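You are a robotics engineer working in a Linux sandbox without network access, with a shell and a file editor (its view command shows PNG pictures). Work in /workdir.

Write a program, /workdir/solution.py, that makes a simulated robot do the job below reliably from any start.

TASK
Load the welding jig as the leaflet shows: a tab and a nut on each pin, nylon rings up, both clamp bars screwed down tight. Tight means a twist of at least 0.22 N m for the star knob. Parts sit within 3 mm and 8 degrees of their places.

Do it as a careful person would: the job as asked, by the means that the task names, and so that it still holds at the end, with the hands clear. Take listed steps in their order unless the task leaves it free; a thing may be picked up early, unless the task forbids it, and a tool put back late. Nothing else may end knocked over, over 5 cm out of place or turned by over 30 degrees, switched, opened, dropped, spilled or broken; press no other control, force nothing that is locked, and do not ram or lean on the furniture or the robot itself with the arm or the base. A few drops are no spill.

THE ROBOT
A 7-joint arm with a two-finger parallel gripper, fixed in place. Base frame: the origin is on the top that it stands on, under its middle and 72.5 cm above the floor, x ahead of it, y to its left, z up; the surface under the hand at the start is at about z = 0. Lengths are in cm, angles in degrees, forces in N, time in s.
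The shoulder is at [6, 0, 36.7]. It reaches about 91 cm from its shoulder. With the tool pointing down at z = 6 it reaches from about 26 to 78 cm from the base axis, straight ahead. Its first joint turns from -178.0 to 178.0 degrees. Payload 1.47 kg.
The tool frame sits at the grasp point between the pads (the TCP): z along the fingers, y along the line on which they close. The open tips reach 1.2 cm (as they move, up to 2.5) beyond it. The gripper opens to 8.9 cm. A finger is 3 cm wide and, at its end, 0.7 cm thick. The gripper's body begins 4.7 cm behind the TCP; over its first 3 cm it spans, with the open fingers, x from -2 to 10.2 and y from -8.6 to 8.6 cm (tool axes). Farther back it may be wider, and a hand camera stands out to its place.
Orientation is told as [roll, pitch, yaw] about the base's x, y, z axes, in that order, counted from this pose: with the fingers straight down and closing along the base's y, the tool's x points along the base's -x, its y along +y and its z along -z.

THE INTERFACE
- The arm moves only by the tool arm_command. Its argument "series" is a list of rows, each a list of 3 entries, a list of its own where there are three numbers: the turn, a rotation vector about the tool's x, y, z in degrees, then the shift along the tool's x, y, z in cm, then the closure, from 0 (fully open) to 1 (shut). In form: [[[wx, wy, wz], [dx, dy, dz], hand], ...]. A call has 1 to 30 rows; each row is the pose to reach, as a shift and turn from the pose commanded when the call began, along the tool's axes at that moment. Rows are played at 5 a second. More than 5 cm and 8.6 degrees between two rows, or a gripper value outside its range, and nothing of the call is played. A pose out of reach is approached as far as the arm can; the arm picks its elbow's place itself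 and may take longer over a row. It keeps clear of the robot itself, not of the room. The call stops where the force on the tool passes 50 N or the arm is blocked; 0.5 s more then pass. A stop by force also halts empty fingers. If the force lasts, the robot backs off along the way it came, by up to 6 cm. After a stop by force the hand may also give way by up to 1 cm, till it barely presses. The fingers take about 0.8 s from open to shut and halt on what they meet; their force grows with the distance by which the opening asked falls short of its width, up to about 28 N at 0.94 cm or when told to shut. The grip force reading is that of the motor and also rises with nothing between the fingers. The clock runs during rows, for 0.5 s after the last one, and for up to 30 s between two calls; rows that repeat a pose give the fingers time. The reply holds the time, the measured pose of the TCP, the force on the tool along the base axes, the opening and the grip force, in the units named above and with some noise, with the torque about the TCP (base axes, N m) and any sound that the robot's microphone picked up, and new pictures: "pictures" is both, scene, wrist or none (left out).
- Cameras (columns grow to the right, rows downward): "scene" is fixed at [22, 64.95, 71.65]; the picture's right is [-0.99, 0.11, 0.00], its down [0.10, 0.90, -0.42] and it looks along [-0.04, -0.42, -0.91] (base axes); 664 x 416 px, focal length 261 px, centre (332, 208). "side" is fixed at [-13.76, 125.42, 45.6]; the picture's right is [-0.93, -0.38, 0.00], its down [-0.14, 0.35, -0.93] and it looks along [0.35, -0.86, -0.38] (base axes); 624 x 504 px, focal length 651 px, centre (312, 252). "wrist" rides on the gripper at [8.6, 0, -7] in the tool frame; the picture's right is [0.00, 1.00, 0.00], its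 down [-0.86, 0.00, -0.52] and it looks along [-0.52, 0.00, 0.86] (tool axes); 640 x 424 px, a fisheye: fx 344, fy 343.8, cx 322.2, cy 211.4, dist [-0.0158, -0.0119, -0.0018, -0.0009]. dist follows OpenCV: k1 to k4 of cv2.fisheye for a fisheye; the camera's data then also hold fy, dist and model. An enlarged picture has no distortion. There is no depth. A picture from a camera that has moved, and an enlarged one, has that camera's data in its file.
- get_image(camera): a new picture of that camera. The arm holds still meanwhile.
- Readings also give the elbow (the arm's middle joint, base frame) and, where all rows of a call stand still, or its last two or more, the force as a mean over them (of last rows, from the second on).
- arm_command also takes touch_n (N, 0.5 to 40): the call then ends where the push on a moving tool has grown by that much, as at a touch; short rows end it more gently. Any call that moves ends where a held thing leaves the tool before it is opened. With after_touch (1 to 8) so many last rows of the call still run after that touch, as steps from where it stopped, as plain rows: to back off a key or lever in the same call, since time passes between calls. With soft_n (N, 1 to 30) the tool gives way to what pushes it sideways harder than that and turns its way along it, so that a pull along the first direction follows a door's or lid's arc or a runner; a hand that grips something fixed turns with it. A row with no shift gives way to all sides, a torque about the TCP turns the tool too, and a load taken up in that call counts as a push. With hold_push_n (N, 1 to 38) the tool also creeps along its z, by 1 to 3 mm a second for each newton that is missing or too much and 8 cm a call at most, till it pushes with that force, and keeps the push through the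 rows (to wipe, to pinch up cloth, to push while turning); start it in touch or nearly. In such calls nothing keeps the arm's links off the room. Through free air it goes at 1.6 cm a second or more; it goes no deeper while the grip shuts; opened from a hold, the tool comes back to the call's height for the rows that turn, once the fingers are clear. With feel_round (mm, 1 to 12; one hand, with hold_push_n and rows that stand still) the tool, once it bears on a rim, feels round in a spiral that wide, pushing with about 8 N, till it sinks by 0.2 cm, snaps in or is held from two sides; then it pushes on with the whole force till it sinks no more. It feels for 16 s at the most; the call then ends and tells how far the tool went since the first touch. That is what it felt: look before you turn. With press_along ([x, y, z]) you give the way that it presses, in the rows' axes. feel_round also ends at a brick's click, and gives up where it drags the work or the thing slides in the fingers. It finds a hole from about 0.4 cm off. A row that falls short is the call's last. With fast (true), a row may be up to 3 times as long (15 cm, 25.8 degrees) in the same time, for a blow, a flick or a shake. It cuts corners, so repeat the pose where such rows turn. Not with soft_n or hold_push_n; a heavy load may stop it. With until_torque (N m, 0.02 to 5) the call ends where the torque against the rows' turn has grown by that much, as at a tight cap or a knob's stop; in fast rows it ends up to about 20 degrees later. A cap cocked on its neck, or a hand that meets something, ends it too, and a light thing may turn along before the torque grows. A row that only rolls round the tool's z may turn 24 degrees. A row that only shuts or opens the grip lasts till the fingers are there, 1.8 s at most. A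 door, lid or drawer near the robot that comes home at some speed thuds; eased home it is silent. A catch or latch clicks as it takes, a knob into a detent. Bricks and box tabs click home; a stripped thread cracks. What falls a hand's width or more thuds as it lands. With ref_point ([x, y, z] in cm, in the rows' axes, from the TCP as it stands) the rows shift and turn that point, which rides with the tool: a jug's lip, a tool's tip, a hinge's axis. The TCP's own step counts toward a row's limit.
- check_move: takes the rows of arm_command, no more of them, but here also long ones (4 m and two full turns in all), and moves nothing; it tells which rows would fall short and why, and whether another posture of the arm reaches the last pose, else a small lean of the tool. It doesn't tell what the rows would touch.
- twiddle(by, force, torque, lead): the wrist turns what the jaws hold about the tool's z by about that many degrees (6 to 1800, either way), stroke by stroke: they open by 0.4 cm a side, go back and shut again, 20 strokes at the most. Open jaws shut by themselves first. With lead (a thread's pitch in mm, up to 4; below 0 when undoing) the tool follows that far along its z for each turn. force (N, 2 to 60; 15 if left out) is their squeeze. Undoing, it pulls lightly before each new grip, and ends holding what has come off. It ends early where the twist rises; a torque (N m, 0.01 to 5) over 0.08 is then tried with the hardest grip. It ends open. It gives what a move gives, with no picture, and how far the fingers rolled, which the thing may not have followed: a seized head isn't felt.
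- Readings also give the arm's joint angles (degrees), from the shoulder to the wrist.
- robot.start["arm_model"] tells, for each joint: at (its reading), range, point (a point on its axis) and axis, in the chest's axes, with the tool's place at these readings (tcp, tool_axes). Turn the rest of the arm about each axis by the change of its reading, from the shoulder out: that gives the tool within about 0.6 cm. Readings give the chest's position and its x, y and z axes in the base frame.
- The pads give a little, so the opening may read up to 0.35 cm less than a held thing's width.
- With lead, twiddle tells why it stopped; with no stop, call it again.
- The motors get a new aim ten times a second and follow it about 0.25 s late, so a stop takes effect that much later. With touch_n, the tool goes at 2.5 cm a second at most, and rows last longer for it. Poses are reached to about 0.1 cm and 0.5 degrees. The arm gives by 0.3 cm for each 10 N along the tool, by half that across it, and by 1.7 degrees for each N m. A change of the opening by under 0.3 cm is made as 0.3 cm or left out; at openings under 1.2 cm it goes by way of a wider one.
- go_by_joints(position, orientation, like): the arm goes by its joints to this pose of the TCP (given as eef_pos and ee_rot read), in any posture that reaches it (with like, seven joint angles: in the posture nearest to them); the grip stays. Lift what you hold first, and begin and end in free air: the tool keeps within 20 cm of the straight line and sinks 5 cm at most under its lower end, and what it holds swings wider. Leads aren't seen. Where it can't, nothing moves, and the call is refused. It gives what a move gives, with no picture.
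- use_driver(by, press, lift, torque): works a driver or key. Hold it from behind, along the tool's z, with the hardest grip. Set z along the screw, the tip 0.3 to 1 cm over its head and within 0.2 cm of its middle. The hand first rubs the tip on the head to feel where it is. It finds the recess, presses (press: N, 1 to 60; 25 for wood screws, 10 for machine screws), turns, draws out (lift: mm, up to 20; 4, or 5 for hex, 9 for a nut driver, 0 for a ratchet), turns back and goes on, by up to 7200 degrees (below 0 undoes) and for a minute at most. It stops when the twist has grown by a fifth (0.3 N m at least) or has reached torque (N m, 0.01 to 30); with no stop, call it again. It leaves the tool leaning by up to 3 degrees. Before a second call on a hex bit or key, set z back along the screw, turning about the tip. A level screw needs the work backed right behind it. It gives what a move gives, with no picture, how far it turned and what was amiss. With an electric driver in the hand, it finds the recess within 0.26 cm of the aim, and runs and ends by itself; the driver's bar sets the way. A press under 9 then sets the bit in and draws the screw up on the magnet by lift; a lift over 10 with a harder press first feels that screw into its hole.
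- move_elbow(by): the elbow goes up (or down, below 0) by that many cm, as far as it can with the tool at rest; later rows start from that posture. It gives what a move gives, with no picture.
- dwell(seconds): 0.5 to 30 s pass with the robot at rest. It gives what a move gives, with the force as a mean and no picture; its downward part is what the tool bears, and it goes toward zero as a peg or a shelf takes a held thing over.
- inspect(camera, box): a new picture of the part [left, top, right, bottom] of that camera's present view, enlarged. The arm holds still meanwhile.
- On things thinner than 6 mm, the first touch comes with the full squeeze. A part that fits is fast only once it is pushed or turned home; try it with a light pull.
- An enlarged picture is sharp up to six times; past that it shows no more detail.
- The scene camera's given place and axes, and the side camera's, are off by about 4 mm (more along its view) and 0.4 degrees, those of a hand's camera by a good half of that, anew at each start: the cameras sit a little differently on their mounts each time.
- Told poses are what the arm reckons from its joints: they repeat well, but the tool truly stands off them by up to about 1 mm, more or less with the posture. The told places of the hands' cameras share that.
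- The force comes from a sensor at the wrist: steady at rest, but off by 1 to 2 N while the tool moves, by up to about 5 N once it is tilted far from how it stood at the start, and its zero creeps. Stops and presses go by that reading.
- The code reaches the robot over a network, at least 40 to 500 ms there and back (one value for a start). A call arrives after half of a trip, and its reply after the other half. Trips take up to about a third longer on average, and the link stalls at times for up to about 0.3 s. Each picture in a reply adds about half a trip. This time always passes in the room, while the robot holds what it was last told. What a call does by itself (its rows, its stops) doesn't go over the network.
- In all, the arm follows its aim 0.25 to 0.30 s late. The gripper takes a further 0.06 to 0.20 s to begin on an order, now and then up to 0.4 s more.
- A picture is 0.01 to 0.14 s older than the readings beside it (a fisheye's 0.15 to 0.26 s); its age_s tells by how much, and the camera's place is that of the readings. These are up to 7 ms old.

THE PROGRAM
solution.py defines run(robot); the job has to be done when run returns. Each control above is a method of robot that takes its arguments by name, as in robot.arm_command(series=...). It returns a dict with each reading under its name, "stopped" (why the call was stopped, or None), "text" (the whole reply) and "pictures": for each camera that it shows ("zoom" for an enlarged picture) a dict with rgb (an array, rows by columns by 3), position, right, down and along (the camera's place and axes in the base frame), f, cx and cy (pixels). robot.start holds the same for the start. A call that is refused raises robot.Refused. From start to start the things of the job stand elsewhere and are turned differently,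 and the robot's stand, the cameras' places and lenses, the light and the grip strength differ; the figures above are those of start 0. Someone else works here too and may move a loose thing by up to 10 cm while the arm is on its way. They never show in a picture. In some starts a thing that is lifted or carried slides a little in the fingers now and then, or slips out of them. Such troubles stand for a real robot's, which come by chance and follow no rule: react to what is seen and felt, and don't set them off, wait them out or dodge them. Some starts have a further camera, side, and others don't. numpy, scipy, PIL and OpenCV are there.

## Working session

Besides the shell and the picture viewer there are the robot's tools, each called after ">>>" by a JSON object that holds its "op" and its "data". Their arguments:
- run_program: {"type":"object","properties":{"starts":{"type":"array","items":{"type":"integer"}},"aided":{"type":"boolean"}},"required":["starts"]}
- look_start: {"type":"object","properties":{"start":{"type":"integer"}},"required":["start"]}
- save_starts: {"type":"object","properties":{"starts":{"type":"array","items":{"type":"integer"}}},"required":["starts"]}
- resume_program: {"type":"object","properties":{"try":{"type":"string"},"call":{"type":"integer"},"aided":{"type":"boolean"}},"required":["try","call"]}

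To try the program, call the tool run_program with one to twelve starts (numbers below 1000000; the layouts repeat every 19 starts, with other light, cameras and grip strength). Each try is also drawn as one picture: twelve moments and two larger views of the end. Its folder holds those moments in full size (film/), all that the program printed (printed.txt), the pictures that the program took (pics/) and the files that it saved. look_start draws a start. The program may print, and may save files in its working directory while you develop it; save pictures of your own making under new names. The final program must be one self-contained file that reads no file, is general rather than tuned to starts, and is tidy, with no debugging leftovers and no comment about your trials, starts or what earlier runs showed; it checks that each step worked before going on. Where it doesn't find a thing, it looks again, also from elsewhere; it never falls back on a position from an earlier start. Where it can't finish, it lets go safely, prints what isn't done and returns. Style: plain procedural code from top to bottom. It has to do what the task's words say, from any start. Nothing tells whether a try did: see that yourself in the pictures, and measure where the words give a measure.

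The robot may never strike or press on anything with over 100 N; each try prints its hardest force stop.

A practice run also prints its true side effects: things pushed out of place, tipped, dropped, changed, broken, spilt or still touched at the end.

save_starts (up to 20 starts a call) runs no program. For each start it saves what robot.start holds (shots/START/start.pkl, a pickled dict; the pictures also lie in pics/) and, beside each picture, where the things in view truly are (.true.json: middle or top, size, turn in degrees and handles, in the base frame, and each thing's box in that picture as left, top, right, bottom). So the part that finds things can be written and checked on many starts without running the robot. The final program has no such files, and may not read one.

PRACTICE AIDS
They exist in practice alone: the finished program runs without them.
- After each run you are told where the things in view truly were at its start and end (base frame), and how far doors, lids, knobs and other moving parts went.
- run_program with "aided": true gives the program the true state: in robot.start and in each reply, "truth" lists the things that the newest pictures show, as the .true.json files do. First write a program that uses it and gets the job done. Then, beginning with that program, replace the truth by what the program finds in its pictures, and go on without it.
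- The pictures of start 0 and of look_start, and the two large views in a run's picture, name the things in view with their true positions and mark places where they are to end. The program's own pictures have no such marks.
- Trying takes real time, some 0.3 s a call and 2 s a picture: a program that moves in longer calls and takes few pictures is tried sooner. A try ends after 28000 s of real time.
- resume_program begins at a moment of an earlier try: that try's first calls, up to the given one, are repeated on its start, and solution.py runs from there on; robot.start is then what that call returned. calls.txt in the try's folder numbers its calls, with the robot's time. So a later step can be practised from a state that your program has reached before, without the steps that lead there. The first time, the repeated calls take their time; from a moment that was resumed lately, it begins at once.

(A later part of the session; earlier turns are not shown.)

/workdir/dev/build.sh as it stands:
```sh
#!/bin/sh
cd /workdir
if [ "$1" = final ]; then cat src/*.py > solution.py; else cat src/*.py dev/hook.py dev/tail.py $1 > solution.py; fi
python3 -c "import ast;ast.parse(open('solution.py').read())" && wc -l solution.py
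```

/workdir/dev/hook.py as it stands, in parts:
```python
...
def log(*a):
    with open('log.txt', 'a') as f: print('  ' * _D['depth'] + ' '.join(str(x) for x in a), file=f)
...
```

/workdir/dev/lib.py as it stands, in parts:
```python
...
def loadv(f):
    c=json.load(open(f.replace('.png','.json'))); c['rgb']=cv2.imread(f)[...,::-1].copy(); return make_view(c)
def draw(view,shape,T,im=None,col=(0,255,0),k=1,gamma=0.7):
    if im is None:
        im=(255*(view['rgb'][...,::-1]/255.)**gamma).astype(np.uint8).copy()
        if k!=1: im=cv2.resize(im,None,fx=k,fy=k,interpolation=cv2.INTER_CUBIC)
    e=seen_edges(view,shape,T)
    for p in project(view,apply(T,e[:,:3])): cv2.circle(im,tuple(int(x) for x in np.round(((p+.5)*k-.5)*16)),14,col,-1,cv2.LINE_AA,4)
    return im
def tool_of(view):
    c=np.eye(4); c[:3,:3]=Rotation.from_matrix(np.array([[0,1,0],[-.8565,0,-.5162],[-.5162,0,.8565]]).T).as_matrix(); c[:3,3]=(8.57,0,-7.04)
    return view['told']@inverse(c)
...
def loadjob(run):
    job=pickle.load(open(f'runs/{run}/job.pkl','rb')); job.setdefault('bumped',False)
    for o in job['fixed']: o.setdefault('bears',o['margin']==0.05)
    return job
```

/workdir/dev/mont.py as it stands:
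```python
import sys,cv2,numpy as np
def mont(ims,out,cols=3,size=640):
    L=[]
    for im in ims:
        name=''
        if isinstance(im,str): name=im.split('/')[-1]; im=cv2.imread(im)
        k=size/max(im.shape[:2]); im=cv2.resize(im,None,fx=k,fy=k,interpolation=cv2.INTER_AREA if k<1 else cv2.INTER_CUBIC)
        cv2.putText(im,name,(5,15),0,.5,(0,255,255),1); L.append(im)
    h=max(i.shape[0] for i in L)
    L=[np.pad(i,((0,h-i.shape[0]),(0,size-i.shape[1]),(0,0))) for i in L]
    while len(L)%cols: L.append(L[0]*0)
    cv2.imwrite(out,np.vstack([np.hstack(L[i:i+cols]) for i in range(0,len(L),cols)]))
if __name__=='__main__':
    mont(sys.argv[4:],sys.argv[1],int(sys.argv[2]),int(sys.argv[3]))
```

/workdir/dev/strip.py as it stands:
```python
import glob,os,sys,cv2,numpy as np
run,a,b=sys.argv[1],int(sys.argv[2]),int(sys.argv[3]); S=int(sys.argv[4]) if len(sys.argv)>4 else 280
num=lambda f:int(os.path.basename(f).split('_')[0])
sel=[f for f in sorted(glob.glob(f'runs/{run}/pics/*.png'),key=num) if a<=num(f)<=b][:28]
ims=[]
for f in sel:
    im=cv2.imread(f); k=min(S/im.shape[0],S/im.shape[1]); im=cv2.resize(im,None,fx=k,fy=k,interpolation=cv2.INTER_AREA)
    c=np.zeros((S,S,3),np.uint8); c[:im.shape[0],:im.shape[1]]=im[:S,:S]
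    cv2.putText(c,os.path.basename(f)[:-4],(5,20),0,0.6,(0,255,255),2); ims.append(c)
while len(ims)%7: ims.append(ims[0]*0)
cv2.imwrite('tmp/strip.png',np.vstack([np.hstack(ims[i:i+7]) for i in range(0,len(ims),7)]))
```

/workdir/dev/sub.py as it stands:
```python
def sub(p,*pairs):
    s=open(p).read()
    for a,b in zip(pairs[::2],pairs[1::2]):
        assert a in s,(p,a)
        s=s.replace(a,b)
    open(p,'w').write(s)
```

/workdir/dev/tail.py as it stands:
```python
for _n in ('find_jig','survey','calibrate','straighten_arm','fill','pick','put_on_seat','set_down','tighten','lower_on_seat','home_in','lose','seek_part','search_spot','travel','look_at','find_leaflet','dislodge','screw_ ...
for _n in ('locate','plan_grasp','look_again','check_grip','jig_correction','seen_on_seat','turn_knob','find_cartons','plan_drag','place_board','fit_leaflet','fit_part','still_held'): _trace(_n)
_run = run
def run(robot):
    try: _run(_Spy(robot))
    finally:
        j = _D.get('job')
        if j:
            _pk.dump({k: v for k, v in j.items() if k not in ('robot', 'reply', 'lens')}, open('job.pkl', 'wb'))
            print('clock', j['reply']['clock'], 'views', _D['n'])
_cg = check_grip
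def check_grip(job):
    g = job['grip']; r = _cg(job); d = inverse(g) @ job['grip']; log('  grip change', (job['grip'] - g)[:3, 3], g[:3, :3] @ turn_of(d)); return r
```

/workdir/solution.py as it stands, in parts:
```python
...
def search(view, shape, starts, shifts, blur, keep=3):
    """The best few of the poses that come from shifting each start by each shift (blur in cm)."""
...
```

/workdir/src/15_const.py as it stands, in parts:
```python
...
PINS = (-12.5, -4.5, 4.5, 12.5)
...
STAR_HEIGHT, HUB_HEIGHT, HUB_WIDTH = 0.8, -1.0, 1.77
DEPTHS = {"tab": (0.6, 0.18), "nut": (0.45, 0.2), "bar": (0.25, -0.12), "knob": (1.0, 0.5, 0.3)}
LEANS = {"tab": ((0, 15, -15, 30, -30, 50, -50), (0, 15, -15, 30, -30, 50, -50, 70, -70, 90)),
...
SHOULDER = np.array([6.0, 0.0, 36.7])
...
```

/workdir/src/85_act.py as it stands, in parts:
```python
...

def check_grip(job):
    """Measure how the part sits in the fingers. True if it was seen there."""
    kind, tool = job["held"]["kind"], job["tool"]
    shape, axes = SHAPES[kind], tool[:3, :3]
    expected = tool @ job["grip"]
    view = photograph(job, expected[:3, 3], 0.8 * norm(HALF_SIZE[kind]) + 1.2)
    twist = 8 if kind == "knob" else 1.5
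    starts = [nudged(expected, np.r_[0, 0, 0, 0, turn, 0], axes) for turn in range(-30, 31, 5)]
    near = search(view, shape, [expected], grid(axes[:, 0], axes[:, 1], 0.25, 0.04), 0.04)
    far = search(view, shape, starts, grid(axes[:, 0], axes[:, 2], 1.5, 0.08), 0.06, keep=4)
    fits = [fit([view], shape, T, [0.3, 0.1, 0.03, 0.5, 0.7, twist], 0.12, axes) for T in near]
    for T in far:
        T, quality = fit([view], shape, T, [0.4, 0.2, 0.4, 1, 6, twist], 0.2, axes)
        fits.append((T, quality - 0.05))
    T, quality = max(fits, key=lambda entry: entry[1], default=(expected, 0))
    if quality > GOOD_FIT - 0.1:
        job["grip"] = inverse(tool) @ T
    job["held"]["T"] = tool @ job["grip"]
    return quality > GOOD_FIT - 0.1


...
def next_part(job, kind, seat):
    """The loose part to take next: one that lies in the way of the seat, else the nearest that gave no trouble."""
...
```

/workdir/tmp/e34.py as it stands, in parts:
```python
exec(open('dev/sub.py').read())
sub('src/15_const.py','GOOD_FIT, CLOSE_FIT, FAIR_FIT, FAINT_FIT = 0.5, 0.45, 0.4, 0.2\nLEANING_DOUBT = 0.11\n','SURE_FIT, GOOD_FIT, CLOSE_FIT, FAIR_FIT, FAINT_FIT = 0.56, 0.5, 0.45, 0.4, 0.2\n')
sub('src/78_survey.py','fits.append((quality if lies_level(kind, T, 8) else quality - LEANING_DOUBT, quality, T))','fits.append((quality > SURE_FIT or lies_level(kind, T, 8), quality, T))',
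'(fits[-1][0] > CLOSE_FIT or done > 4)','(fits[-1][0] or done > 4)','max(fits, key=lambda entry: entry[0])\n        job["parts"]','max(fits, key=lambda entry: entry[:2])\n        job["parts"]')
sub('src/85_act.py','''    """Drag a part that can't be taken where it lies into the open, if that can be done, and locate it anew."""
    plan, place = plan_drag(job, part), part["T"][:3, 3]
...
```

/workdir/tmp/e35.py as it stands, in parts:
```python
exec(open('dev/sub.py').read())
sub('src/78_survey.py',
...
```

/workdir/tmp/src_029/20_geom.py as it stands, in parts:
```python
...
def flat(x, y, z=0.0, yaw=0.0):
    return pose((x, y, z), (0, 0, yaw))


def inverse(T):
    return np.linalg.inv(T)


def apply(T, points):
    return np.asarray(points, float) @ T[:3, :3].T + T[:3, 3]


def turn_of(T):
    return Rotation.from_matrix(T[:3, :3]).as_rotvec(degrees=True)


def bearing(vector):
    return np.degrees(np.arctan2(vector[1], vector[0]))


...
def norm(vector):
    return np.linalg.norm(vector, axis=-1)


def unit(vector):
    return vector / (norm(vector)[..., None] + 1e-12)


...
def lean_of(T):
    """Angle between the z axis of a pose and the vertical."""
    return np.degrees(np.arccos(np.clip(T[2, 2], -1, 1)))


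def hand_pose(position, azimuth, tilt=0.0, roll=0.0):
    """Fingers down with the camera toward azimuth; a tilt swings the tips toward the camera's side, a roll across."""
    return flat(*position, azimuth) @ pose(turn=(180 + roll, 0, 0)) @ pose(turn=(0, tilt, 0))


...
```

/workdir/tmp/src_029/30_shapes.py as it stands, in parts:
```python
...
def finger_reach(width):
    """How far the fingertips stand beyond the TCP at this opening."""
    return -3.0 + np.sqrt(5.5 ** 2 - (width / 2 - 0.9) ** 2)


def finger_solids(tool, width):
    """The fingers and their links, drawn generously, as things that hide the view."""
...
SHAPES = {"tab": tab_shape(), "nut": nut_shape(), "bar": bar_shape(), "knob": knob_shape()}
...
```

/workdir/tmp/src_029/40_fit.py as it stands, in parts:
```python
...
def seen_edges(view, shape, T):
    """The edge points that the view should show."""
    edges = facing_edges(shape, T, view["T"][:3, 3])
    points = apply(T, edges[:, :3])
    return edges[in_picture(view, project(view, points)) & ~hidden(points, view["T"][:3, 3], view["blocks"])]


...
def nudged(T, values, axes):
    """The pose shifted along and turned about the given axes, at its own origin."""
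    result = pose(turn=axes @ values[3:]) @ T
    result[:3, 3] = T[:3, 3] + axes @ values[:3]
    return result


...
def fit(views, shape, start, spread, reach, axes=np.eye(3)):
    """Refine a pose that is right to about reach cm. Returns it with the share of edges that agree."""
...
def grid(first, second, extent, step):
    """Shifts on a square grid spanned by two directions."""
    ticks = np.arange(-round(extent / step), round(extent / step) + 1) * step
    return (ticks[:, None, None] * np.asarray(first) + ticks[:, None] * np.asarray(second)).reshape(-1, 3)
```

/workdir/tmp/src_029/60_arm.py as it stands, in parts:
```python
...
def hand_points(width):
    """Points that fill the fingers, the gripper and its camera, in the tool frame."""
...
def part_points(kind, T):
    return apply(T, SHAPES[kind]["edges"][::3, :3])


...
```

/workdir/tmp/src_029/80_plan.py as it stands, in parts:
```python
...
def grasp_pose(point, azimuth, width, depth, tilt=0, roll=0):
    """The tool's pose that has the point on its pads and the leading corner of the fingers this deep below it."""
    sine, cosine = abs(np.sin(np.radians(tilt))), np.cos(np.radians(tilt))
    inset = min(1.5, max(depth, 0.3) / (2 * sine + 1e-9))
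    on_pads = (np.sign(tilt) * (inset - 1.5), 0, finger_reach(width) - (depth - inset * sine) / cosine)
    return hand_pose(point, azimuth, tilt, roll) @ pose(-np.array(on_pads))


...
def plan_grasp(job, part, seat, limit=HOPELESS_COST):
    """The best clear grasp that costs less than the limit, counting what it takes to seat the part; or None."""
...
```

```bash
cd /workdir; dev/build.sh final; cmp solution.py tmp/final_032.py && echo "clean build restored"; python3 - <<'E'
import glob,re,numpy as np
for f in sorted(glob.glob('runs/0[12]*/log.txt')):
    L=open(f).read().split('\n')
    if any('INJECTED' in l for l in L): continue
    for i,l in enumerate(L):
        if '> lose' in l and any('left the tool' in x for x in L[max(0,i-6):i]):
            m=re.search(r'<(\w+) .*> \[ *([-\d.]+) +([-\d.]+) +([-\d.]+) *\]',l)
            st=[x for x in L[max(0,i-6):i] if 'left the tool' in x][0]
            lean=re.search(r'lean ([\d.]+)',st)[1]
            nx=next((x for x in L[i:] if re.search(r'> pick <%s'%m[1],x) or '< fill' in x),'')
            n=re.search(r'<\w+ \[([-\d.]+) ([-\d.]+)',nx)
            print(f.split('/')[1],m[1],'lean',lean,'z',m[4],'went',round(np.hypot(float(n[1])-float(m[2]),float(n[2])-float(m[3])),1) if n else None)
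E
cat runs/032_start68/printed.txt | head -5; awk '{k=$4; if(k!=p){printf "%s:%d:%s ",$1,$2,substr(k,1,3)}; p=k}' runs/032_start68/calls.txt | fold -w 220 | tail -14
```

```text
1813 solution.py
clean build restored
013_start10 tab lean 0.1 z 7.76 went 12.0
013_start10 tab lean 0.6 z 10.95 went 5.0
013_start7 tab lean 2.0 z 8.98 went 1.6
013_start8 knob lean 19.9 z 8. went 17.0
014_start10 nut lean 20.2 z 5.5 went 36.7
014_start7 tab lean 0.0 z 6.32 went 0.1
016_start10 tab lean 0.4 z 9.18 went 2.9
016_start12 tab lean 10.1 z 4.64 went 0.1
016_start15 nut lean 0.1 z 4.53 went 7.3
016_start15 knob lean 28.0 z 7.04 went 10.8
017_start20 bar lean 0.5 z 6.34 went 2.8
023_start43 nut lean 0.1 z 6.07 went 2.6
026_start52 tab lean 0.1 z 5.37 went 0.2
026_start52 tab lean 0.1 z 6.26 went 0.2
026_start52 tab lean 0.5 z 6.53 went 3.7
026_start52 nut lean 0.3 z 5.75 went 3.2
027_start52 tab lean 9.8 z 9.03 went 1.9
027_start52 tab lean 0.8 z 6.69 went 3.3
The jig is loaded and both knobs are tight.
1:0:che 2:5:arm 3:5:ins 4:7:che 5:9:arm 6:9:get 7:10:che 8:15:arm 9:15:ins 10:16:che 11:19:arm 12:19:ins 13:20:che 14:24:arm 15:24:ins 16:24:che 17:28:arm 18:30:go_ 23:36:che 24:41:arm 25:41:ins 26:41:che 27:47:arm 28:47
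:get 29:49:ins 33:51:che 34:54:arm 35:55:get 36:57:ins 39:59:che 40:64:arm 41:64:get 42:65:ins 46:67:che 47:70:arm 48:70:get 49:71:che 50:74:arm 51:74:get 52:74:ins 53:75:che 54:81:arm 55:81:ins 56:82:arm 61:91:che 62:95
:arm 63:95:ins 65:97:arm 71:108:ins 73:108:che 74:113:arm 75:115:go_ 78:118:che 79:123:arm 80:123:ins 81:124:arm 86:133:che 87:139:arm 88:139:ins 90:140:arm 96:151:ins 98:153:che 99:156:arm 100:156:ins 101:159:arm 106:16
8:che 107:174:arm 108:174:ins 109:175:che 110:178:arm 111:178:ins 113:179:arm 119:190:ins 121:191:che 122:194:arm 123:194:ins 125:195:che 126:201:arm 127:201:ins 128:201:che 129:206:arm 130:206:ins 131:206:che 132:211:ar
m 134:215:ins 135:229:che 136:234:arm 137:234:ins 138:234:che 139:239:arm 140:239:ins 141:239:che 142:244:arm 144:247:ins 145:258:che 146:263:arm 147:263:ins 148:263:che 149:268:arm 150:268:ins 151:268:che 152:273:arm 15
4:277:ins 155:289:che 156:294:arm 157:294:ins 158:294:che 159:299:arm 160:299:ins 161:299:che 162:305:arm 164:308:ins 165:321:che 166:326:arm 167:326:ins 168:326:che 169:331:arm 170:331:ins 171:331:che 172:337:arm 174:34
0:ins 175:342:che 176:348:arm 177:348:ins 178:348:che 179:352:arm 180:353:ins 181:353:che 182:358:arm 184:361:ins 185:363:che 186:369:arm 187:371:go_ 191:375:che 196:380:arm 197:380:ins 198:380:che 200:382:arm 205:390:ch
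e 206:392:arm 207:393:ins 209:394:arm 215:405:ins 217:410:che 218:415:arm 219:415:ins 220:420:arm 225:429:che 226:433:arm 231:442:che 232:447:arm 233:447:ins 234:448:arm 239:457:che 240:463:arm 241:463:ins 243:465:arm 24
9:475:ins 251:476:che 252:480:arm 253:480:ins 254:481:arm 259:490:che 260:494:arm 261:494:ins 263:496:arm 269:506:ins 271:506:che 276:511:arm 277:511:ins 278:511:che 282:512:arm 287:521:che 288:525:arm 289:525:ins 291:52
7:arm 298:545:ins 300:545:che 303:550:arm 304:550:ins 305:550:che 307:552:arm 312:560:che 313:566:arm 314:566:ins 316:568:arm 323:579:ins 325:579:che 328:583:arm 329:584:ins 330:584:che 332:585:arm 337:593:che 338:598:ar
m 339:598:ins 341:600:arm 347:610:ins 349:610:che 350:614:arm 351:614:ins 352:615:arm 358:623:che 359:627:arm 360:627:ins 361:628:arm 366:637:che 367:644:arm 369:645:ins 371:647:arm 378:673:ins 380:674:che 381:677:arm 38
2:677:ins 383:679:arm 389:688:che 390:691:arm 391:691:ins 393:693:arm 399:704:ins 401:705:che 406:709:arm 407:709:ins 408:710:che 412:712:arm 417:720:che 418:726:arm 419:726:ins 421:728:arm 427:735:ins 429:736:che 430:74
0:arm 432:785:twi 433:787:arm 436:834:twi 437:836:arm 440:884:twi 441:885:arm 444:904:twi 445:905:arm 449:910:ins 451:911:che 454:918:arm 455:918:ins 456:919:che 458:920:arm 463:929:che 464:936:arm 466:937:ins 468:939:ar
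m 474:946:ins 476:946:che 477:950:arm 479:995:twi 480:997:arm 483:1045:twi 484:1046:arm 487:1095:twi 488:1096:arm 491:1115:twi 492:1117:arm 496:1121:ins 498:1126:arm 
```

View /workdir/runs/032_start68/film.png

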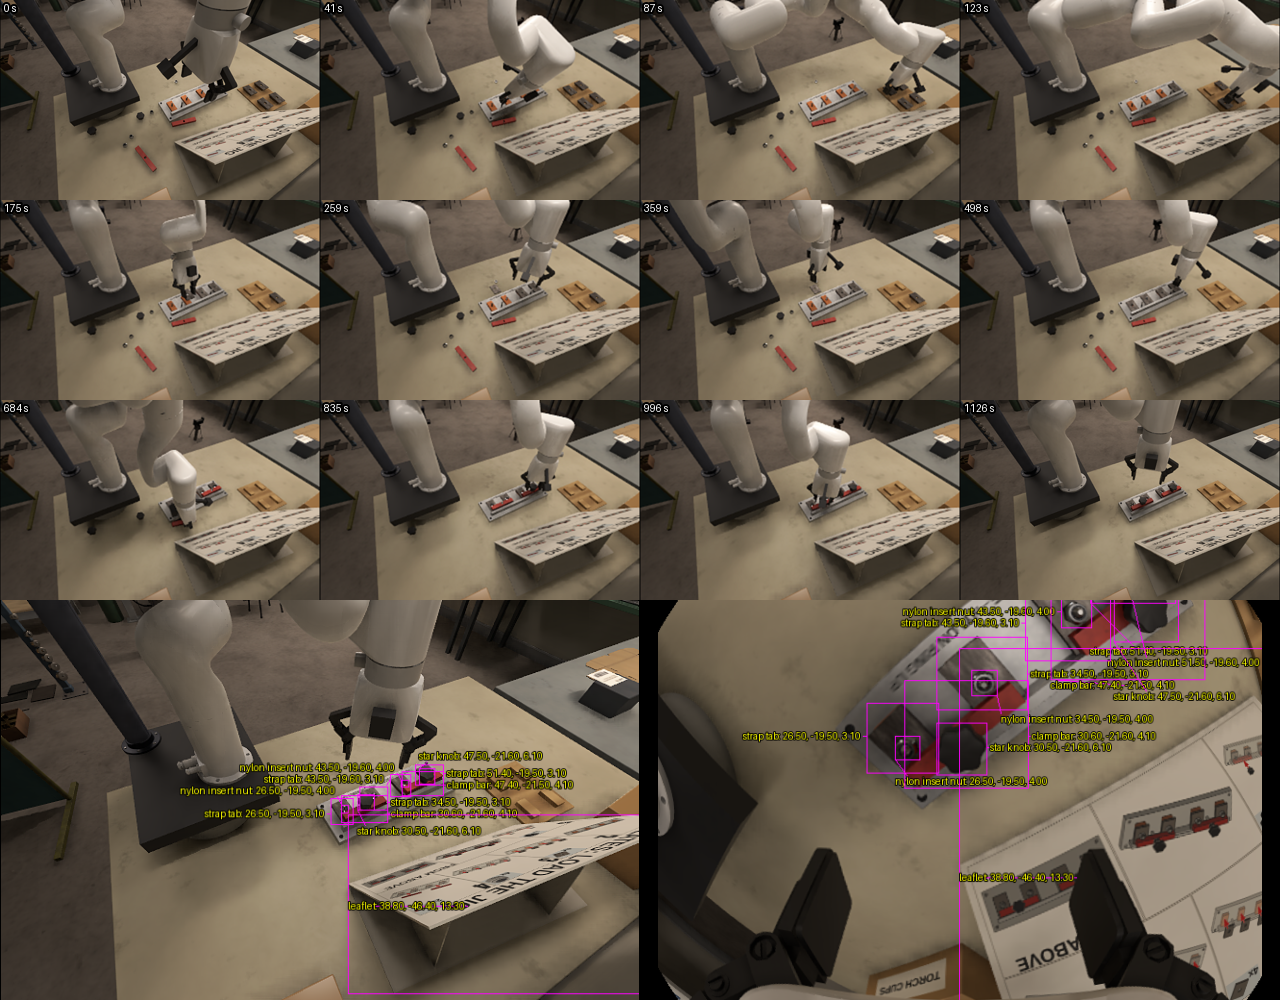

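```bash
cd /workdir; python3 - <<'E'
import glob
for d in sorted(glob.glob('runs/032_*')):
    C=[l.split() for l in open(d+'/calls.txt')]
    seq=''.join({'arm_command':'a','inspect':'i','check_move':'c','go_by_joints':'g','get_image':'p','twiddle':'t'}.get(c[3],'?') for c in C)
    import re
    s=[(C[m.start()][0],C[m.start()][1]) for m in re.finditer(r'(?:c+a+(?:g+c+a+)?i){3,}',seq) if m.start()>30]
    print(d[5:],'picks+searches at',s[:5], 'inspects',seq.count('i'))
E
python3 dev/strip.py 032_start68 125 260 250
```

```text
032_start57 picks+searches at [] inspects 84
032_start67 picks+searches at [] inspects 83
032_start68 picks+searches at [('125', '195.5')] inspects 109
032_start69 picks+searches at [('116', '209.5'), ('275', '554.0'), ('1028', '3266.2'), ('1167', '3605.7')] inspects 336
032_start70 picks+searches at [] inspects 82
032_start71 picks+searches at [('62', '93.7'), ('238', '392.7')] inspects 100
032_start72 picks+searches at [('187', '297.2')] inspects 93
032_start73 picks+searches at [('87', '141.1'), ('267', '491.2'), ('302', '583.1'), ('405', '925.8')] inspects 104
032_start74 picks+searches at [('196', '307.1')] inspects 93
032_start75 picks+searches at [('155', '266.2')] inspects 92
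032_start76 picks+searches at [('88', '138.3'), ('166', '296.9')] inspects 109
```

View /workdir/tmp/strip.png

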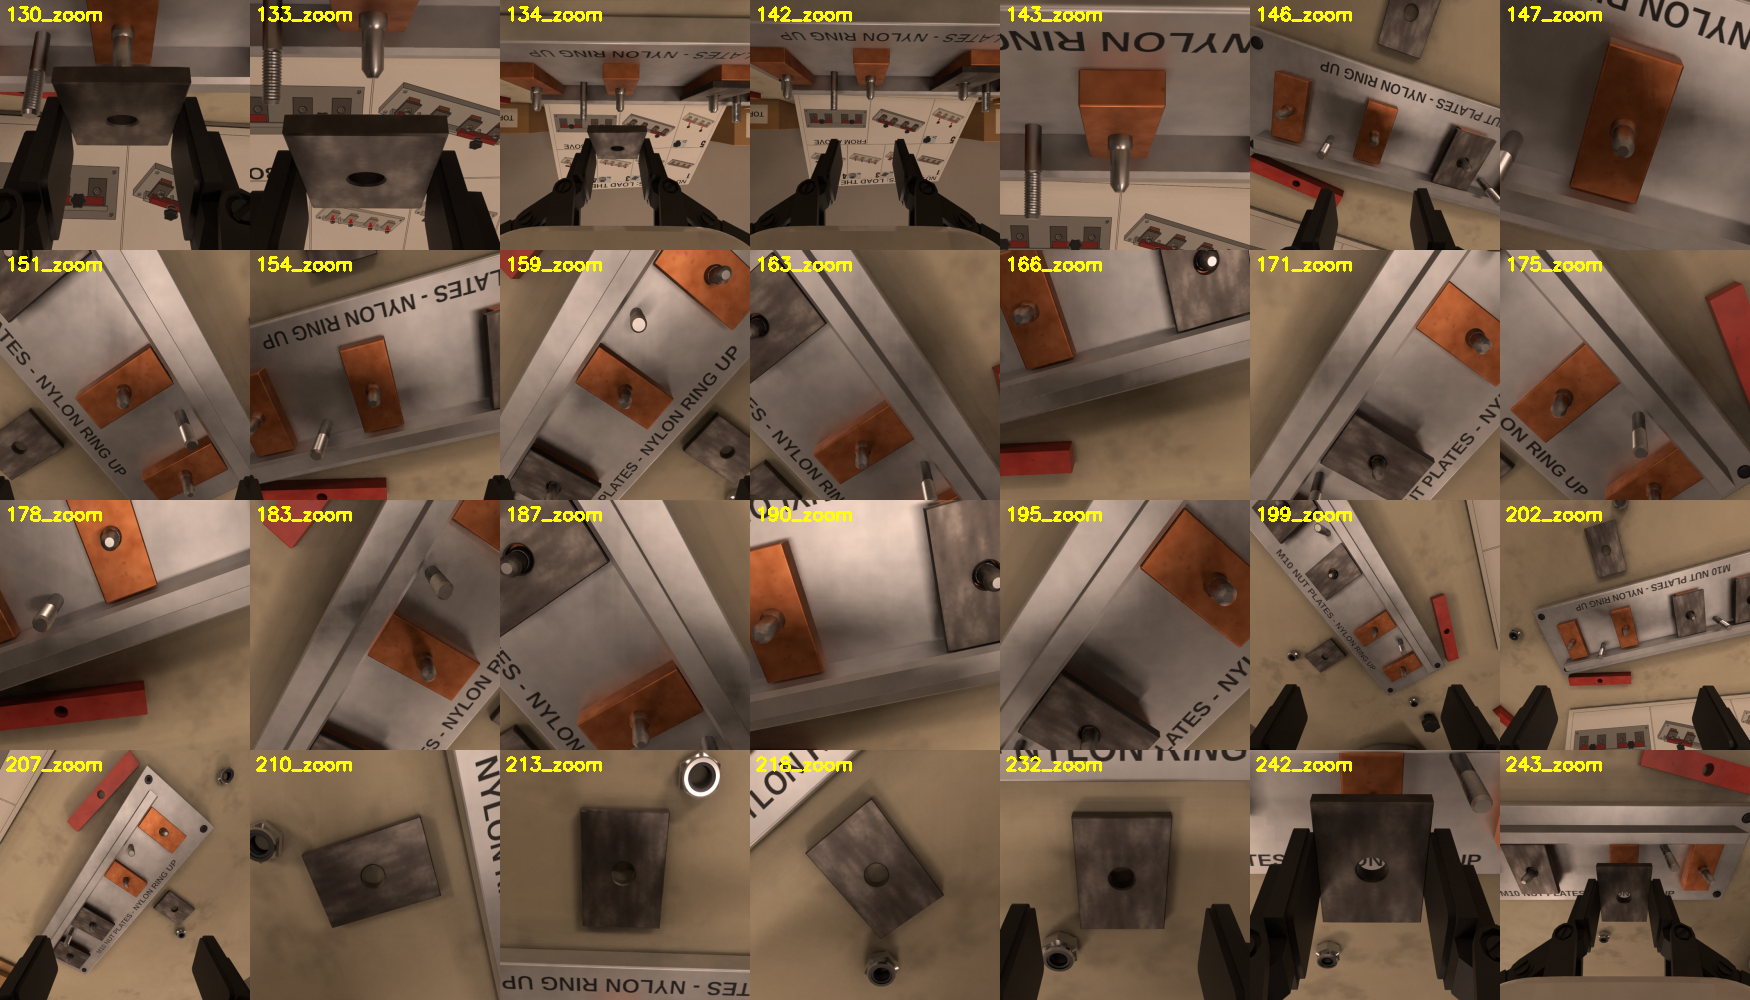

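```bash
cd /workdir; sed -n 110,119p runs/032_start68/calls.txt | tr '\n' ';'; cat > solution.py <<'E'
def run(robot):
    s = robot.start
    print({k: s[k] for k in ("clock", "eef_pos", "ee_rot", "ft_force", "width", "gripper_force", "stopped")})
    print(s["text"][:400])
E
```

```text
110 178.1 s arm_command;111 178.2 s inspect;112 178.6 s inspect;113 179.8 s arm_command;114 180.8 s arm_command;115 181.8 s arm_command;116 187.3 s arm_command;117 188.9 s arm_command;118 190.8 s arm_command;119 190.8 s inspect;
```

>>> {"op": "resume_program", "data": {"try": "032_start68", "call": 116, "aided": true}}

```text
start 68: the program ran to its end; ended at 187 s after 0 calls; force stops 0; side effects: wj tab0 is still touched; picture: runs/034_start68/film.png
truly, at the start (base frame, cm): strap tab middle [74.9, -29.2, 2.3], turned -90.0 degrees; nylon insert nut middle [1.1, -26.4, 0.6], turned 94.0 degrees; strap tab middle [74.5, -38.3, 2.3], turned -95.0 degrees; nylon insert nut middle [17.2, -17.0, 0.6], turned -99.0 degrees; strap tab middle [66.9, -28.9, 2.3], turned -93.0 degrees; nylon insert nut middle [37.7, -5.0, 0.6], turned 152.0 degrees; strap tab middle [66.5, -38.1, 2.3], turned -89.0 degrees; nylon insert nut middle [4.6, -24.0, 0.6], turned 179.0 degrees; clamp bar middle [27.7, -28.2, 0.7], turned -12.0 degrees; clamp bar middle [6.4, -34.6, 0.7], turned 105.0 degrees; star knob middle [-9.1, -14.8, 1.4], turned -180.0 degrees; star knob middle [11.6, -17.4, 1.4], turned 49.0 degrees; leaflet middle [38.8, -46.4, 13.3], turned 172.0 degrees; carton of torch cups middle [-3.0, -53.5, 4.5], turned 176.0 degrees
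truly, at the end (base frame, cm): strap tab middle [34.3, -17.9, 4.5], turned -89.0 degrees; nylon insert nut middle [1.1, -26.4, 0.6], turned 94.0 degrees; strap tab middle [74.5, -38.3, 2.3], turned -95.0 degrees; nylon insert nut middle [17.2, -17.0, 0.6], turned -99.0 degrees; strap tab middle [51.4, -19.5, 3.1], turned -90.0 degrees; nylon insert nut middle [37.7, -5.0, 0.6], turned 152.0 degrees; strap tab middle [43.5, -19.6, 3.1], turned -90.0 degrees; nylon insert nut middle [4.6, -24.0, 0.6], turned 179.0 degrees; clamp bar middle [27.7, -28.2, 0.7], turned -12.0 degrees; clamp bar middle [6.4, -34.6, 0.7], turned 105.0 degrees; star knob middle [-9.1, -14.8, 1.4], turned -180.0 degrees; star knob middle [11.6, -17.4, 1.4], turned 49.0 degrees; leaflet middle [38.8, -46.4, 13.3], turned 172.0 degrees; parts board middle [70.7, -33.6, 1.0], turned 178.0 degrees
{'clock': 187.3, 'eef_pos': [34.25, -16.68, 6.36], 'ee_rot': [-0.6, -58.6, -89.1], 'ft_force': [0.8, 0.9, -0.9], 'width': 4.0, 'gripper_force': 27.8, 'stopped': "stopped in row 24: the force on the tool changed by as much as was asked; the commanded pose now lies on the row's line, as far along as the tool got"}
clock: 187.3
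eef_pos: [34.25, -16.68, 6.36]
ee_rot: [-0.6, -58.6, -89.1]
ft_force: [0.8, 0.9, -0.9]
torque: [-0.08, 0.04, -0.07]
width: 4.0
gripper_force: 27.8
joint angles: [19.6, 30.9, -17.5, 148.7, -83.8, 49.9, -3.3]
elbow: [24.69, 4.99, 59.29]
joints allow a turn about the tool's z of: [180.0, -170.0]
chest position: [-0.01, -0.01, 36.69]
chest axes: [[1.0, 0.0, 0.0], [0.0, 1.0, 0.0], [0.0, 0.
```

```bash
cd /workdir; cp tmp/final_032.py solution.py
```

```text
(no output)
```

```bash
cd /workdir; grep -h "plan_grasp <tab \[7[45]" runs/027_start11/log.txt | cut -c1-260 | sed -n '1p;$p'; grep -h "plan_grasp <tab \[74.[89]\|plan_grasp <tab \[75" runs/027_start11/log.txt | cut -c1-260 | tail -1; cat > tmp/grip68.py <<'E'
exec(open('dev/lib.py').read())
d='runs/032_start68/pics/'
def grip_for(tilt,off=0):
    T=flat(0,0,2.3,0); return inverse(grasp_pose(T[:3,3]+(off,0,0),0,4.0,0.6,tilt))@T
ims=[]
for n in ('130_zoom','133_zoom'):
    v=loadv(d+n+'.png'); tool=tool_of(v); v['blocks']=finger_solids(tool,4.0)
    print(n,tool[:3,3],180-lean_of(tool))
    tilt=round(180-lean_of(tool)) if n=='130_zoom' else tilt
    expected=tool@grip_for(tilt); shape,axes=SHAPES['tab'],tool[:3,:3]
    starts = [nudged(expected, np.r_[0, 0, 0, 0, turn, 0], axes) for turn in range(-30, 31, 5)]
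    near = search(v, shape, [expected], grid(axes[:, 0], axes[:, 1], 0.25, 0.04), 0.04)
    far = search(v, shape, starts, grid(axes[:, 0], axes[:, 2], 1.5, 0.08), 0.06, keep=4)
    fits = [fit([v], shape, T, [0.3, 0.1, 0.03, 0.5, 0.7, 1.5], 0.12, axes) for T in near]+[fit([v], shape, T, [0.4, 0.2, 0.4, 1, 6, 1.5], 0.2, axes) for T in far]
    for T,q in fits:
        g=inverse(tool)@T; print('  q %.2f'%q, g[:3,3], turn_of(inverse(expected)@T), len(seen_edges(v,shape,T)))
    ims+=[draw(v,shape,expected),draw(v,shape,max(fits,key=lambda e:e[1])[0])]
cv2.imwrite('tmp/strip.png',np.hstack([cv2.resize(i,(480,480)) for i in ims]))
E
timeout 100 python3 tmp/grip68.py
```

```text
    - plan_grasp <tab [74.73 -29.24 2.30 | az 89.8 lean 0.0]> [34.35 -19.53 3.10 | az -90.1 lean 0.0] => {tool: [74.73 -29.12 4.46 | az 89.8 lean 20.0], cost: 27.02, width: 4.00, grip: [0.62 0.00 2.07 | az 0.0 lean 20.0], square: True, spread: 4.00, opening: 5
    - plan_grasp <tab [74.42 -38.36 2.30 | az 85.2 lean 0.0]> [26.35 -19.51 3.10 | az -90.1 lean 0.0] => {tool: [74.39 -38.36 4.21 | az -4.8 lean 20.0], cost: 56.61, width: 5.80, grip: [-0.62 -0.00 1.80 | az -90.0 lean 20.0], square: True, spread: 5.80, openin
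130_zoom [ 34.45 -19.5    8.88] 27.945261483849634
  q 0.26 [-1.03  0.06  2.05] [ 0.02  0.24 -0.1 ] 134
  q 0.46 [-0.52 -0.03  2.3 ] [-0.05  3.45 -0.24] 136
  q 0.46 [-0.92 -0.05  2.96] [-0.35  3.29 -0.23] 145
  q 0.35 [-0.87 -0.02  3.24] [-0.07 30.93 -0.3 ] 145
  q 0.43 [-1.04 -0.06  3.15] [ 0.14  2.82 -0.23] 148
133_zoom [ 34.23 -16.82   9.87] 58.77382096650854
  q 0.51 [-1.12  0.07  2.05] [-0.04 -0.8   0.01] 92
  q 0.58 [-1.48 -0.08  2.44] [ 0.04  6.46 -0.32] 98
  q 0.58 [-1.29 -0.12  2.18] [ 0.08  6.33 -0.3 ] 93
  q 0.59 [-1.27 -0.13  2.15] [ 0.04  6.25 -0.3 ] 93
  q 0.58 [-1.48 -0.09  2.45] [ 0.02  6.56 -0.32] 98
```

View /workdir/tmp/strip.png

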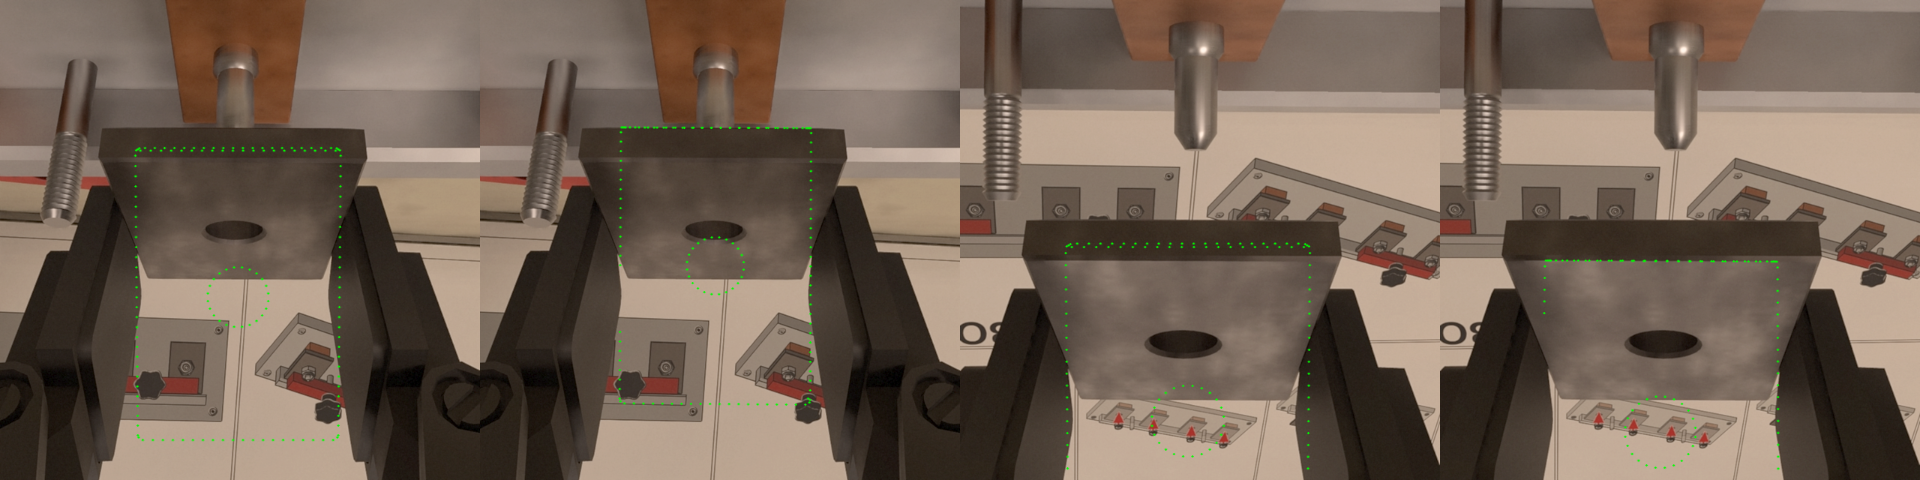

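```bash
cd /workdir; sed -i 's/tilt=round(180-lean_of(tool))/tilt=-round(180-lean_of(tool))/' tmp/grip68.py; timeout 100 python3 tmp/grip68.py; python3 - <<'E'
import glob,re,numpy as np
R=[]
for f in sorted(glob.glob('/workdir/runs/0[12]*/log.txt')):
    L=open(f).read().split('\n'); inj=any('INJECTED' in l for l in L)
    for i,l in enumerate(L):
        m=re.search(r'grip change \[(.*?)\] \[(.*?)\]',l)
        if m:
            d=np.array(m[1].split(),float); r=np.array(m[2].split(),float)
            k=next((re.search(r'> fill (\w+)',x)[1] for x in L[i::-1] if '> fill' in x),'?')
            R.append((k,np.linalg.norm(d),np.linalg.norm(r),f.split('/')[3],i,inj,d,r))
print(len(R))
for x in R:
    if (x[1]>0.6 or x[2]>12) and not x[5] and x[3]>'017': print(x[0],x[3],x[4],x[6],x[7])
E
```

```text
130_zoom [ 34.45 -19.5    8.88] 27.945261483849634
  q 0.55 [1.1  0.01 2.05] [-0.28 -0.09 -0.03] 152
  q 0.77 [ 0.77 -0.07  2.4 ] [-0.23  0.2  -0.01] 139
  q 0.84 [1.3  0.14 4.31] [ -0.18 -30.66  -0.33] 156
  q 0.50 [ 0.54 -0.13  2.07] [ 0.21 10.07 -0.79] 130
  q 0.46 [ 1.46 -0.08  1.94] [-0.3   3.81  0.12] 137
133_zoom [ 34.23 -16.82   9.87] 58.77382096650854
  q 0.62 [1.03 0.01 2.08] [-0.22 -0.69 -0.38] 152
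  q 0.86 [ 0.77 -0.07  2.39] [-0.26  0.15 -0.02] 139
  q 0.85 [ 0.77 -0.07  2.4 ] [-0.26  0.17 -0.02] 139
  q 0.42 [ 0.49 -0.06  2.34] [ 0.03  7.2  -0.13] 135
  q 0.88 [1.08 0.25 4.65] [ -0.14 -30.61  -0.26] 156
802
tab 017_start19 220 [0.24 0.05 1.33] [ 0.11 20.95  0.04]
tab 017_start19 245 [-1.25 -0.05  0.75] [ 0.18 -4.91 -0.77]
tab 026_start52 506 [-0.37  0.23  1.25] [-0.03  8.8   0.71]
```

View /workdir/tmp/strip.png

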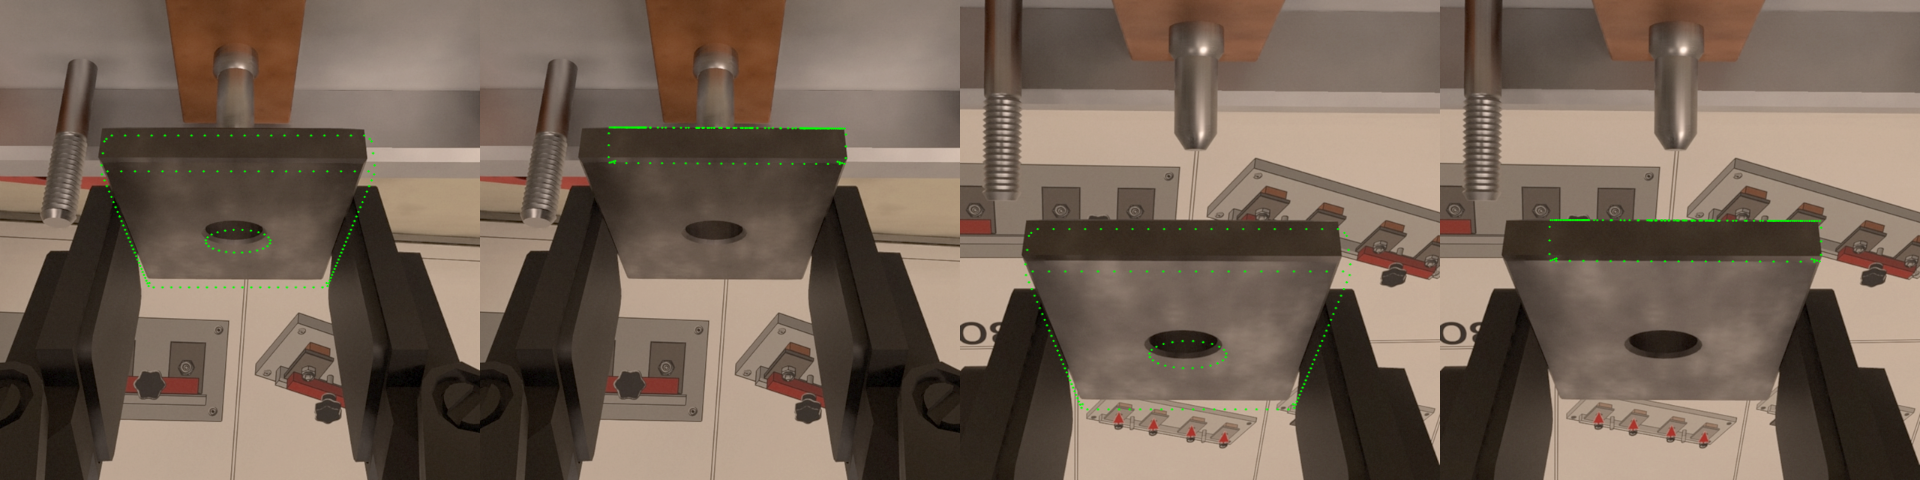

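```bash
cd /workdir; rm -rf tmp/src_032; cp -r src tmp/src_032; python3 - <<'E'
exec(open('dev/sub.py').read())
sub('src/85_act.py','''def check_grip(job):
''','''def could_be_held(job, view, T):
    """True if the held part would be between the pads at this pose, and not edge-on, where any line would fit it."""
    x, _, z = part_points(job["held"]["kind"], inverse(job["tool"]) @ T).T
    on_pads = (np.abs(x) < 1.5) & (z < finger_reach(job["width"]))
    return on_pads.any() and abs(unit((T - view["T"])[:3, 3]) @ T[:3, 2]) > 0.12


def check_grip(job):
''','''        fits.append((T, quality - 0.05))
''','''        if could_be_held(job, view, T):
            fits.append((T, quality - 0.05))
''')
sub('src/15_const.py','"tab": (0.6, 0.18)','"tab": (1.0, 0.6, 0.18)')
E
cat > tmp/t.py <<'E'
exec(open('dev/lib.py').read())
d='runs/032_start68/pics/'
def grip_for(tilt):
    T=flat(0,0,2.3,0); return inverse(grasp_pose(T[:3,3],0,4.0,0.6,tilt))@T
for n in ('130_zoom','133_zoom'):
    v=loadv(d+n+'.png'); tool=tool_of(v); v['blocks']=finger_solids(tool,4.0); photograph=lambda *a:v
    job={'held':{'kind':'tab'},'tool':tool,'grip':grip_for(-28),'width':4.0}
    print(n,check_grip(job),job['grip'][:3,3],turn_of(inverse(grip_for(-28))@job['grip']))
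attainable=lambda job,tool:True
seen=set()
for f in sorted(glob.glob('runs/0[12]*/job.pkl'),reverse=True):
    run=f.split('/')[1]; lay=int(run.split('start')[1])%19
    if lay in seen: continue
    job=loadjob(run)
    if 'board' not in job: continue
    seen.add(lay); out=[]
    for depths in ((0.6,0.18),(1.0,0.6,0.18)):
        DEPTHS['tab']=depths; row=[]
        job['parts']=[{'kind':'tab','T':job['board']@flat(x,y,2.3),'seated':False} for x in (-4.6,4.6) for y in (-4,4)]; job['held']=None
        job['commanded']=hand_pose(job['jig'][:3,3]+(0,0,10),bearing(job['jig'][:3,3]-SHOULDER))
        for x in PINS:
            seat=job['jig']@flat(x,0,3.1,90); p=next_part(job,'tab',seat); t=time.process_time(); g=plan_grasp(job,p,seat)
            low=apply(g['tool'],hand_points(g['width']))[:,2].min()
            row.append('%2.0f/%.1f%s%s'%(180-lean_of(g['tool']),2.3-low,'W' if g['width']<5 else 'L','d' if g['direct'] else '-')+'(%.0f)'%(time.process_time()-t))
            p.update(T=seat,seated=True)
        out.append(' '.join(row))
    print('%2d'%lay,' | '.join(out),flush=True)
E
timeout 560 python3 tmp/t.py
```

```text
130_zoom True [ 0.77 -0.07  2.4 ] [-0.23  0.2  -0.01]
133_zoom True [ 0.77 -0.07  2.39] [-0.26  0.15 -0.02]
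 1  0/0.6Wd(0)  0/0.6Wd(0) 20/0.6L-(4) 20/0.6L-(3) |  0/1.0Wd(0)  0/1.0Wd(0) 20/1.0L-(4) 20/1.0L-(4)
14 10/0.6Wd(0)  0/0.6Wd(0) 10/0.6Wd(0)  0/0.6Wd(0) |  0/1.0Wd(0)  0/1.0Wd(0) 10/1.0Wd(0)  0/1.0Wd(0)
12  0/0.6Wd(0) 10/0.6Wd(0) 30/0.6Wd(1) 30/0.6L-(6) |  0/1.0Wd(0) 10/1.0Wd(0) 30/1.0Wd(2) 30/1.0L-(7)
 8 20/0.6Wd(0) 10/0.6Wd(0) 10/0.6Wd(0)  0/0.6Wd(0) | 20/0.6Wd(1) 10/0.6Wd(1) 10/1.0Wd(0)  0/1.0Wd(0)
 4  0/0.6Wd(0)  0/0.6Wd(0)  0/0.6Wd(0)  0/0.6Wd(0) |  0/1.0Wd(0)  0/1.0Wd(0)  0/1.0Wd(0)  0/1.0Wd(0)
 3  0/0.6Wd(0)  0/0.6Wd(0)  0/0.6Wd(0) 20/0.6Wd(1) |  0/1.0Wd(0)  0/1.0Wd(0)  0/1.0Wd(0) 20/1.0Wd(1)
11  0/0.6Wd(0)  0/0.6Wd(0) 30/0.6Wd(1) 20/0.6L-(3) |  0/1.0Wd(0)  0/1.0Wd(0) 30/1.0Wd(2) 20/1.0L-(4)
15  0/0.6Wd(0) 20/0.6Wd(1)  0/0.6Wd(0) 20/0.6L-(4) |  0/1.0Wd(0) 20/1.0Wd(1)  0/1.0Wd(0) 20/1.0L-(5)
10  0/0.6Wd(0)  0/0.6Wd(0) 20/0.6Wd(1) 20/0.6Wd(1) |  0/1.0Wd(0)  0/1.0Wd(0)  0/1.0L-(2)  0/1.0L-(2)
18  0/0.6Wd(0)  0/0.6Wd(0) 20/0.6L-(3) 20/0.6L-(4) |  0/1.0Wd(0)  0/1.0Wd(0) 20/1.0L-(4) 20/1.0L-(4)
17  0/0.6Wd(0)  0/0.6Wd(0)  0/0.6Wd(0) 20/0.6Wd(1) |  0/1.0Wd(0)  0/1.0Wd(0)  0/1.0Wd(0) 20/1.0Wd(1)
16  0/0.6Wd(0) 20/0.6Wd(1) 20/0.6L-(3) 30/0.6L-(5) |  0/1.0Wd(0) 20/1.0Wd(1) 20/1.0L-(5) 30/1.0L-(7)
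13  0/0.6Wd(0)  0/0.6Wd(0)  0/0.6Wd(0) 30/0.6Wd(1) |  0/1.0Wd(0)  0/1.0Wd(0)  0/1.0Wd(0) 30/1.0Wd(2)
 5 10/0.6Wd(0)  0/0.6Wd(0) 20/0.6Wd(0) 10/0.6Wd(0) | 10/1.0Wd(0)  0/1.0Wd(0) 20/1.0Wd(0) 10/1.0Wd(0)
 0  0/0.6Wd(0)  0/0.6Wd(0) 10/0.6L-(3) 30/0.6L-(6) |  0/1.0Wd(0)  0/1.0Wd(0) 10/1.0L-(3) 20/1.0L-(5)
 9  0/0.6Wd(0)  0/0.6Wd(0)  0/0.6Wd(0) 20/0.6Wd(1) |  0/1.0Wd(0)  0/1.0Wd(0)  0/1.0Wd(0) 20/1.0Wd(1)
 7  0/0.6Wd(0)  0/0.6Wd(0) 10/0.6Wd(0) 10/0.6Wd(1) |  0/1.0Wd(0)  0/1.0Wd(0)  0/1.0Wd(0) 10/0.6Wd(2)
 6  0/0.6Wd(0)  0/0.6Wd(0)  0/0.6Wd(0) 20/0.6Wd(0) |  0/1.0Wd(0)  0/1.0Wd(0)  0/1.0Wd(0) 20/0.6Wd(1)
 2  0/0.6Wd(0)  0/0.6Wd(0)  0/0.6Wd(0)  0/0.6Wd(0) |  0/1.0Wd(0)  0/1.0Wd(0)  0/1.0Wd(0)  0/1.0Wd(0)
```

```bash
cd /workdir; dev/build.sh final; diff tmp/final_032.py solution.py; cp solution.py tmp/final_035.py
```

```text
1821 solution.py
35c35
< DEPTHS = {"tab": (0.6, 0.18), "nut": (0.45, 0.2), "bar": (0.25, -0.12), "knob": (1.0, 0.5, 0.3)}
---
> DEPTHS = {"tab": (1.0, 0.6, 0.18), "nut": (0.45, 0.2), "bar": (0.25, -0.12), "knob": (1.0, 0.5, 0.3)}
1550a1551,1557
> def could_be_held(job, view, T):
>     """True if the held part would be between the pads at this pose, and not edge-on, where any line would fit it."""
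>     x, _, z = part_points(job["held"]["kind"], inverse(job["tool"]) @ T).T
>     on_pads = (np.abs(x) < 1.5) & (z < finger_reach(job["width"]))
>     return on_pads.any() and abs(unit((T - view["T"])[:3, 3]) @ T[:3, 2]) > 0.12
> 
> 
1564c1571,1572
<         fits.append((T, quality - 0.05))
---
>         if could_be_held(job, view, T):
>             fits.append((T, quality - 0.05))
```

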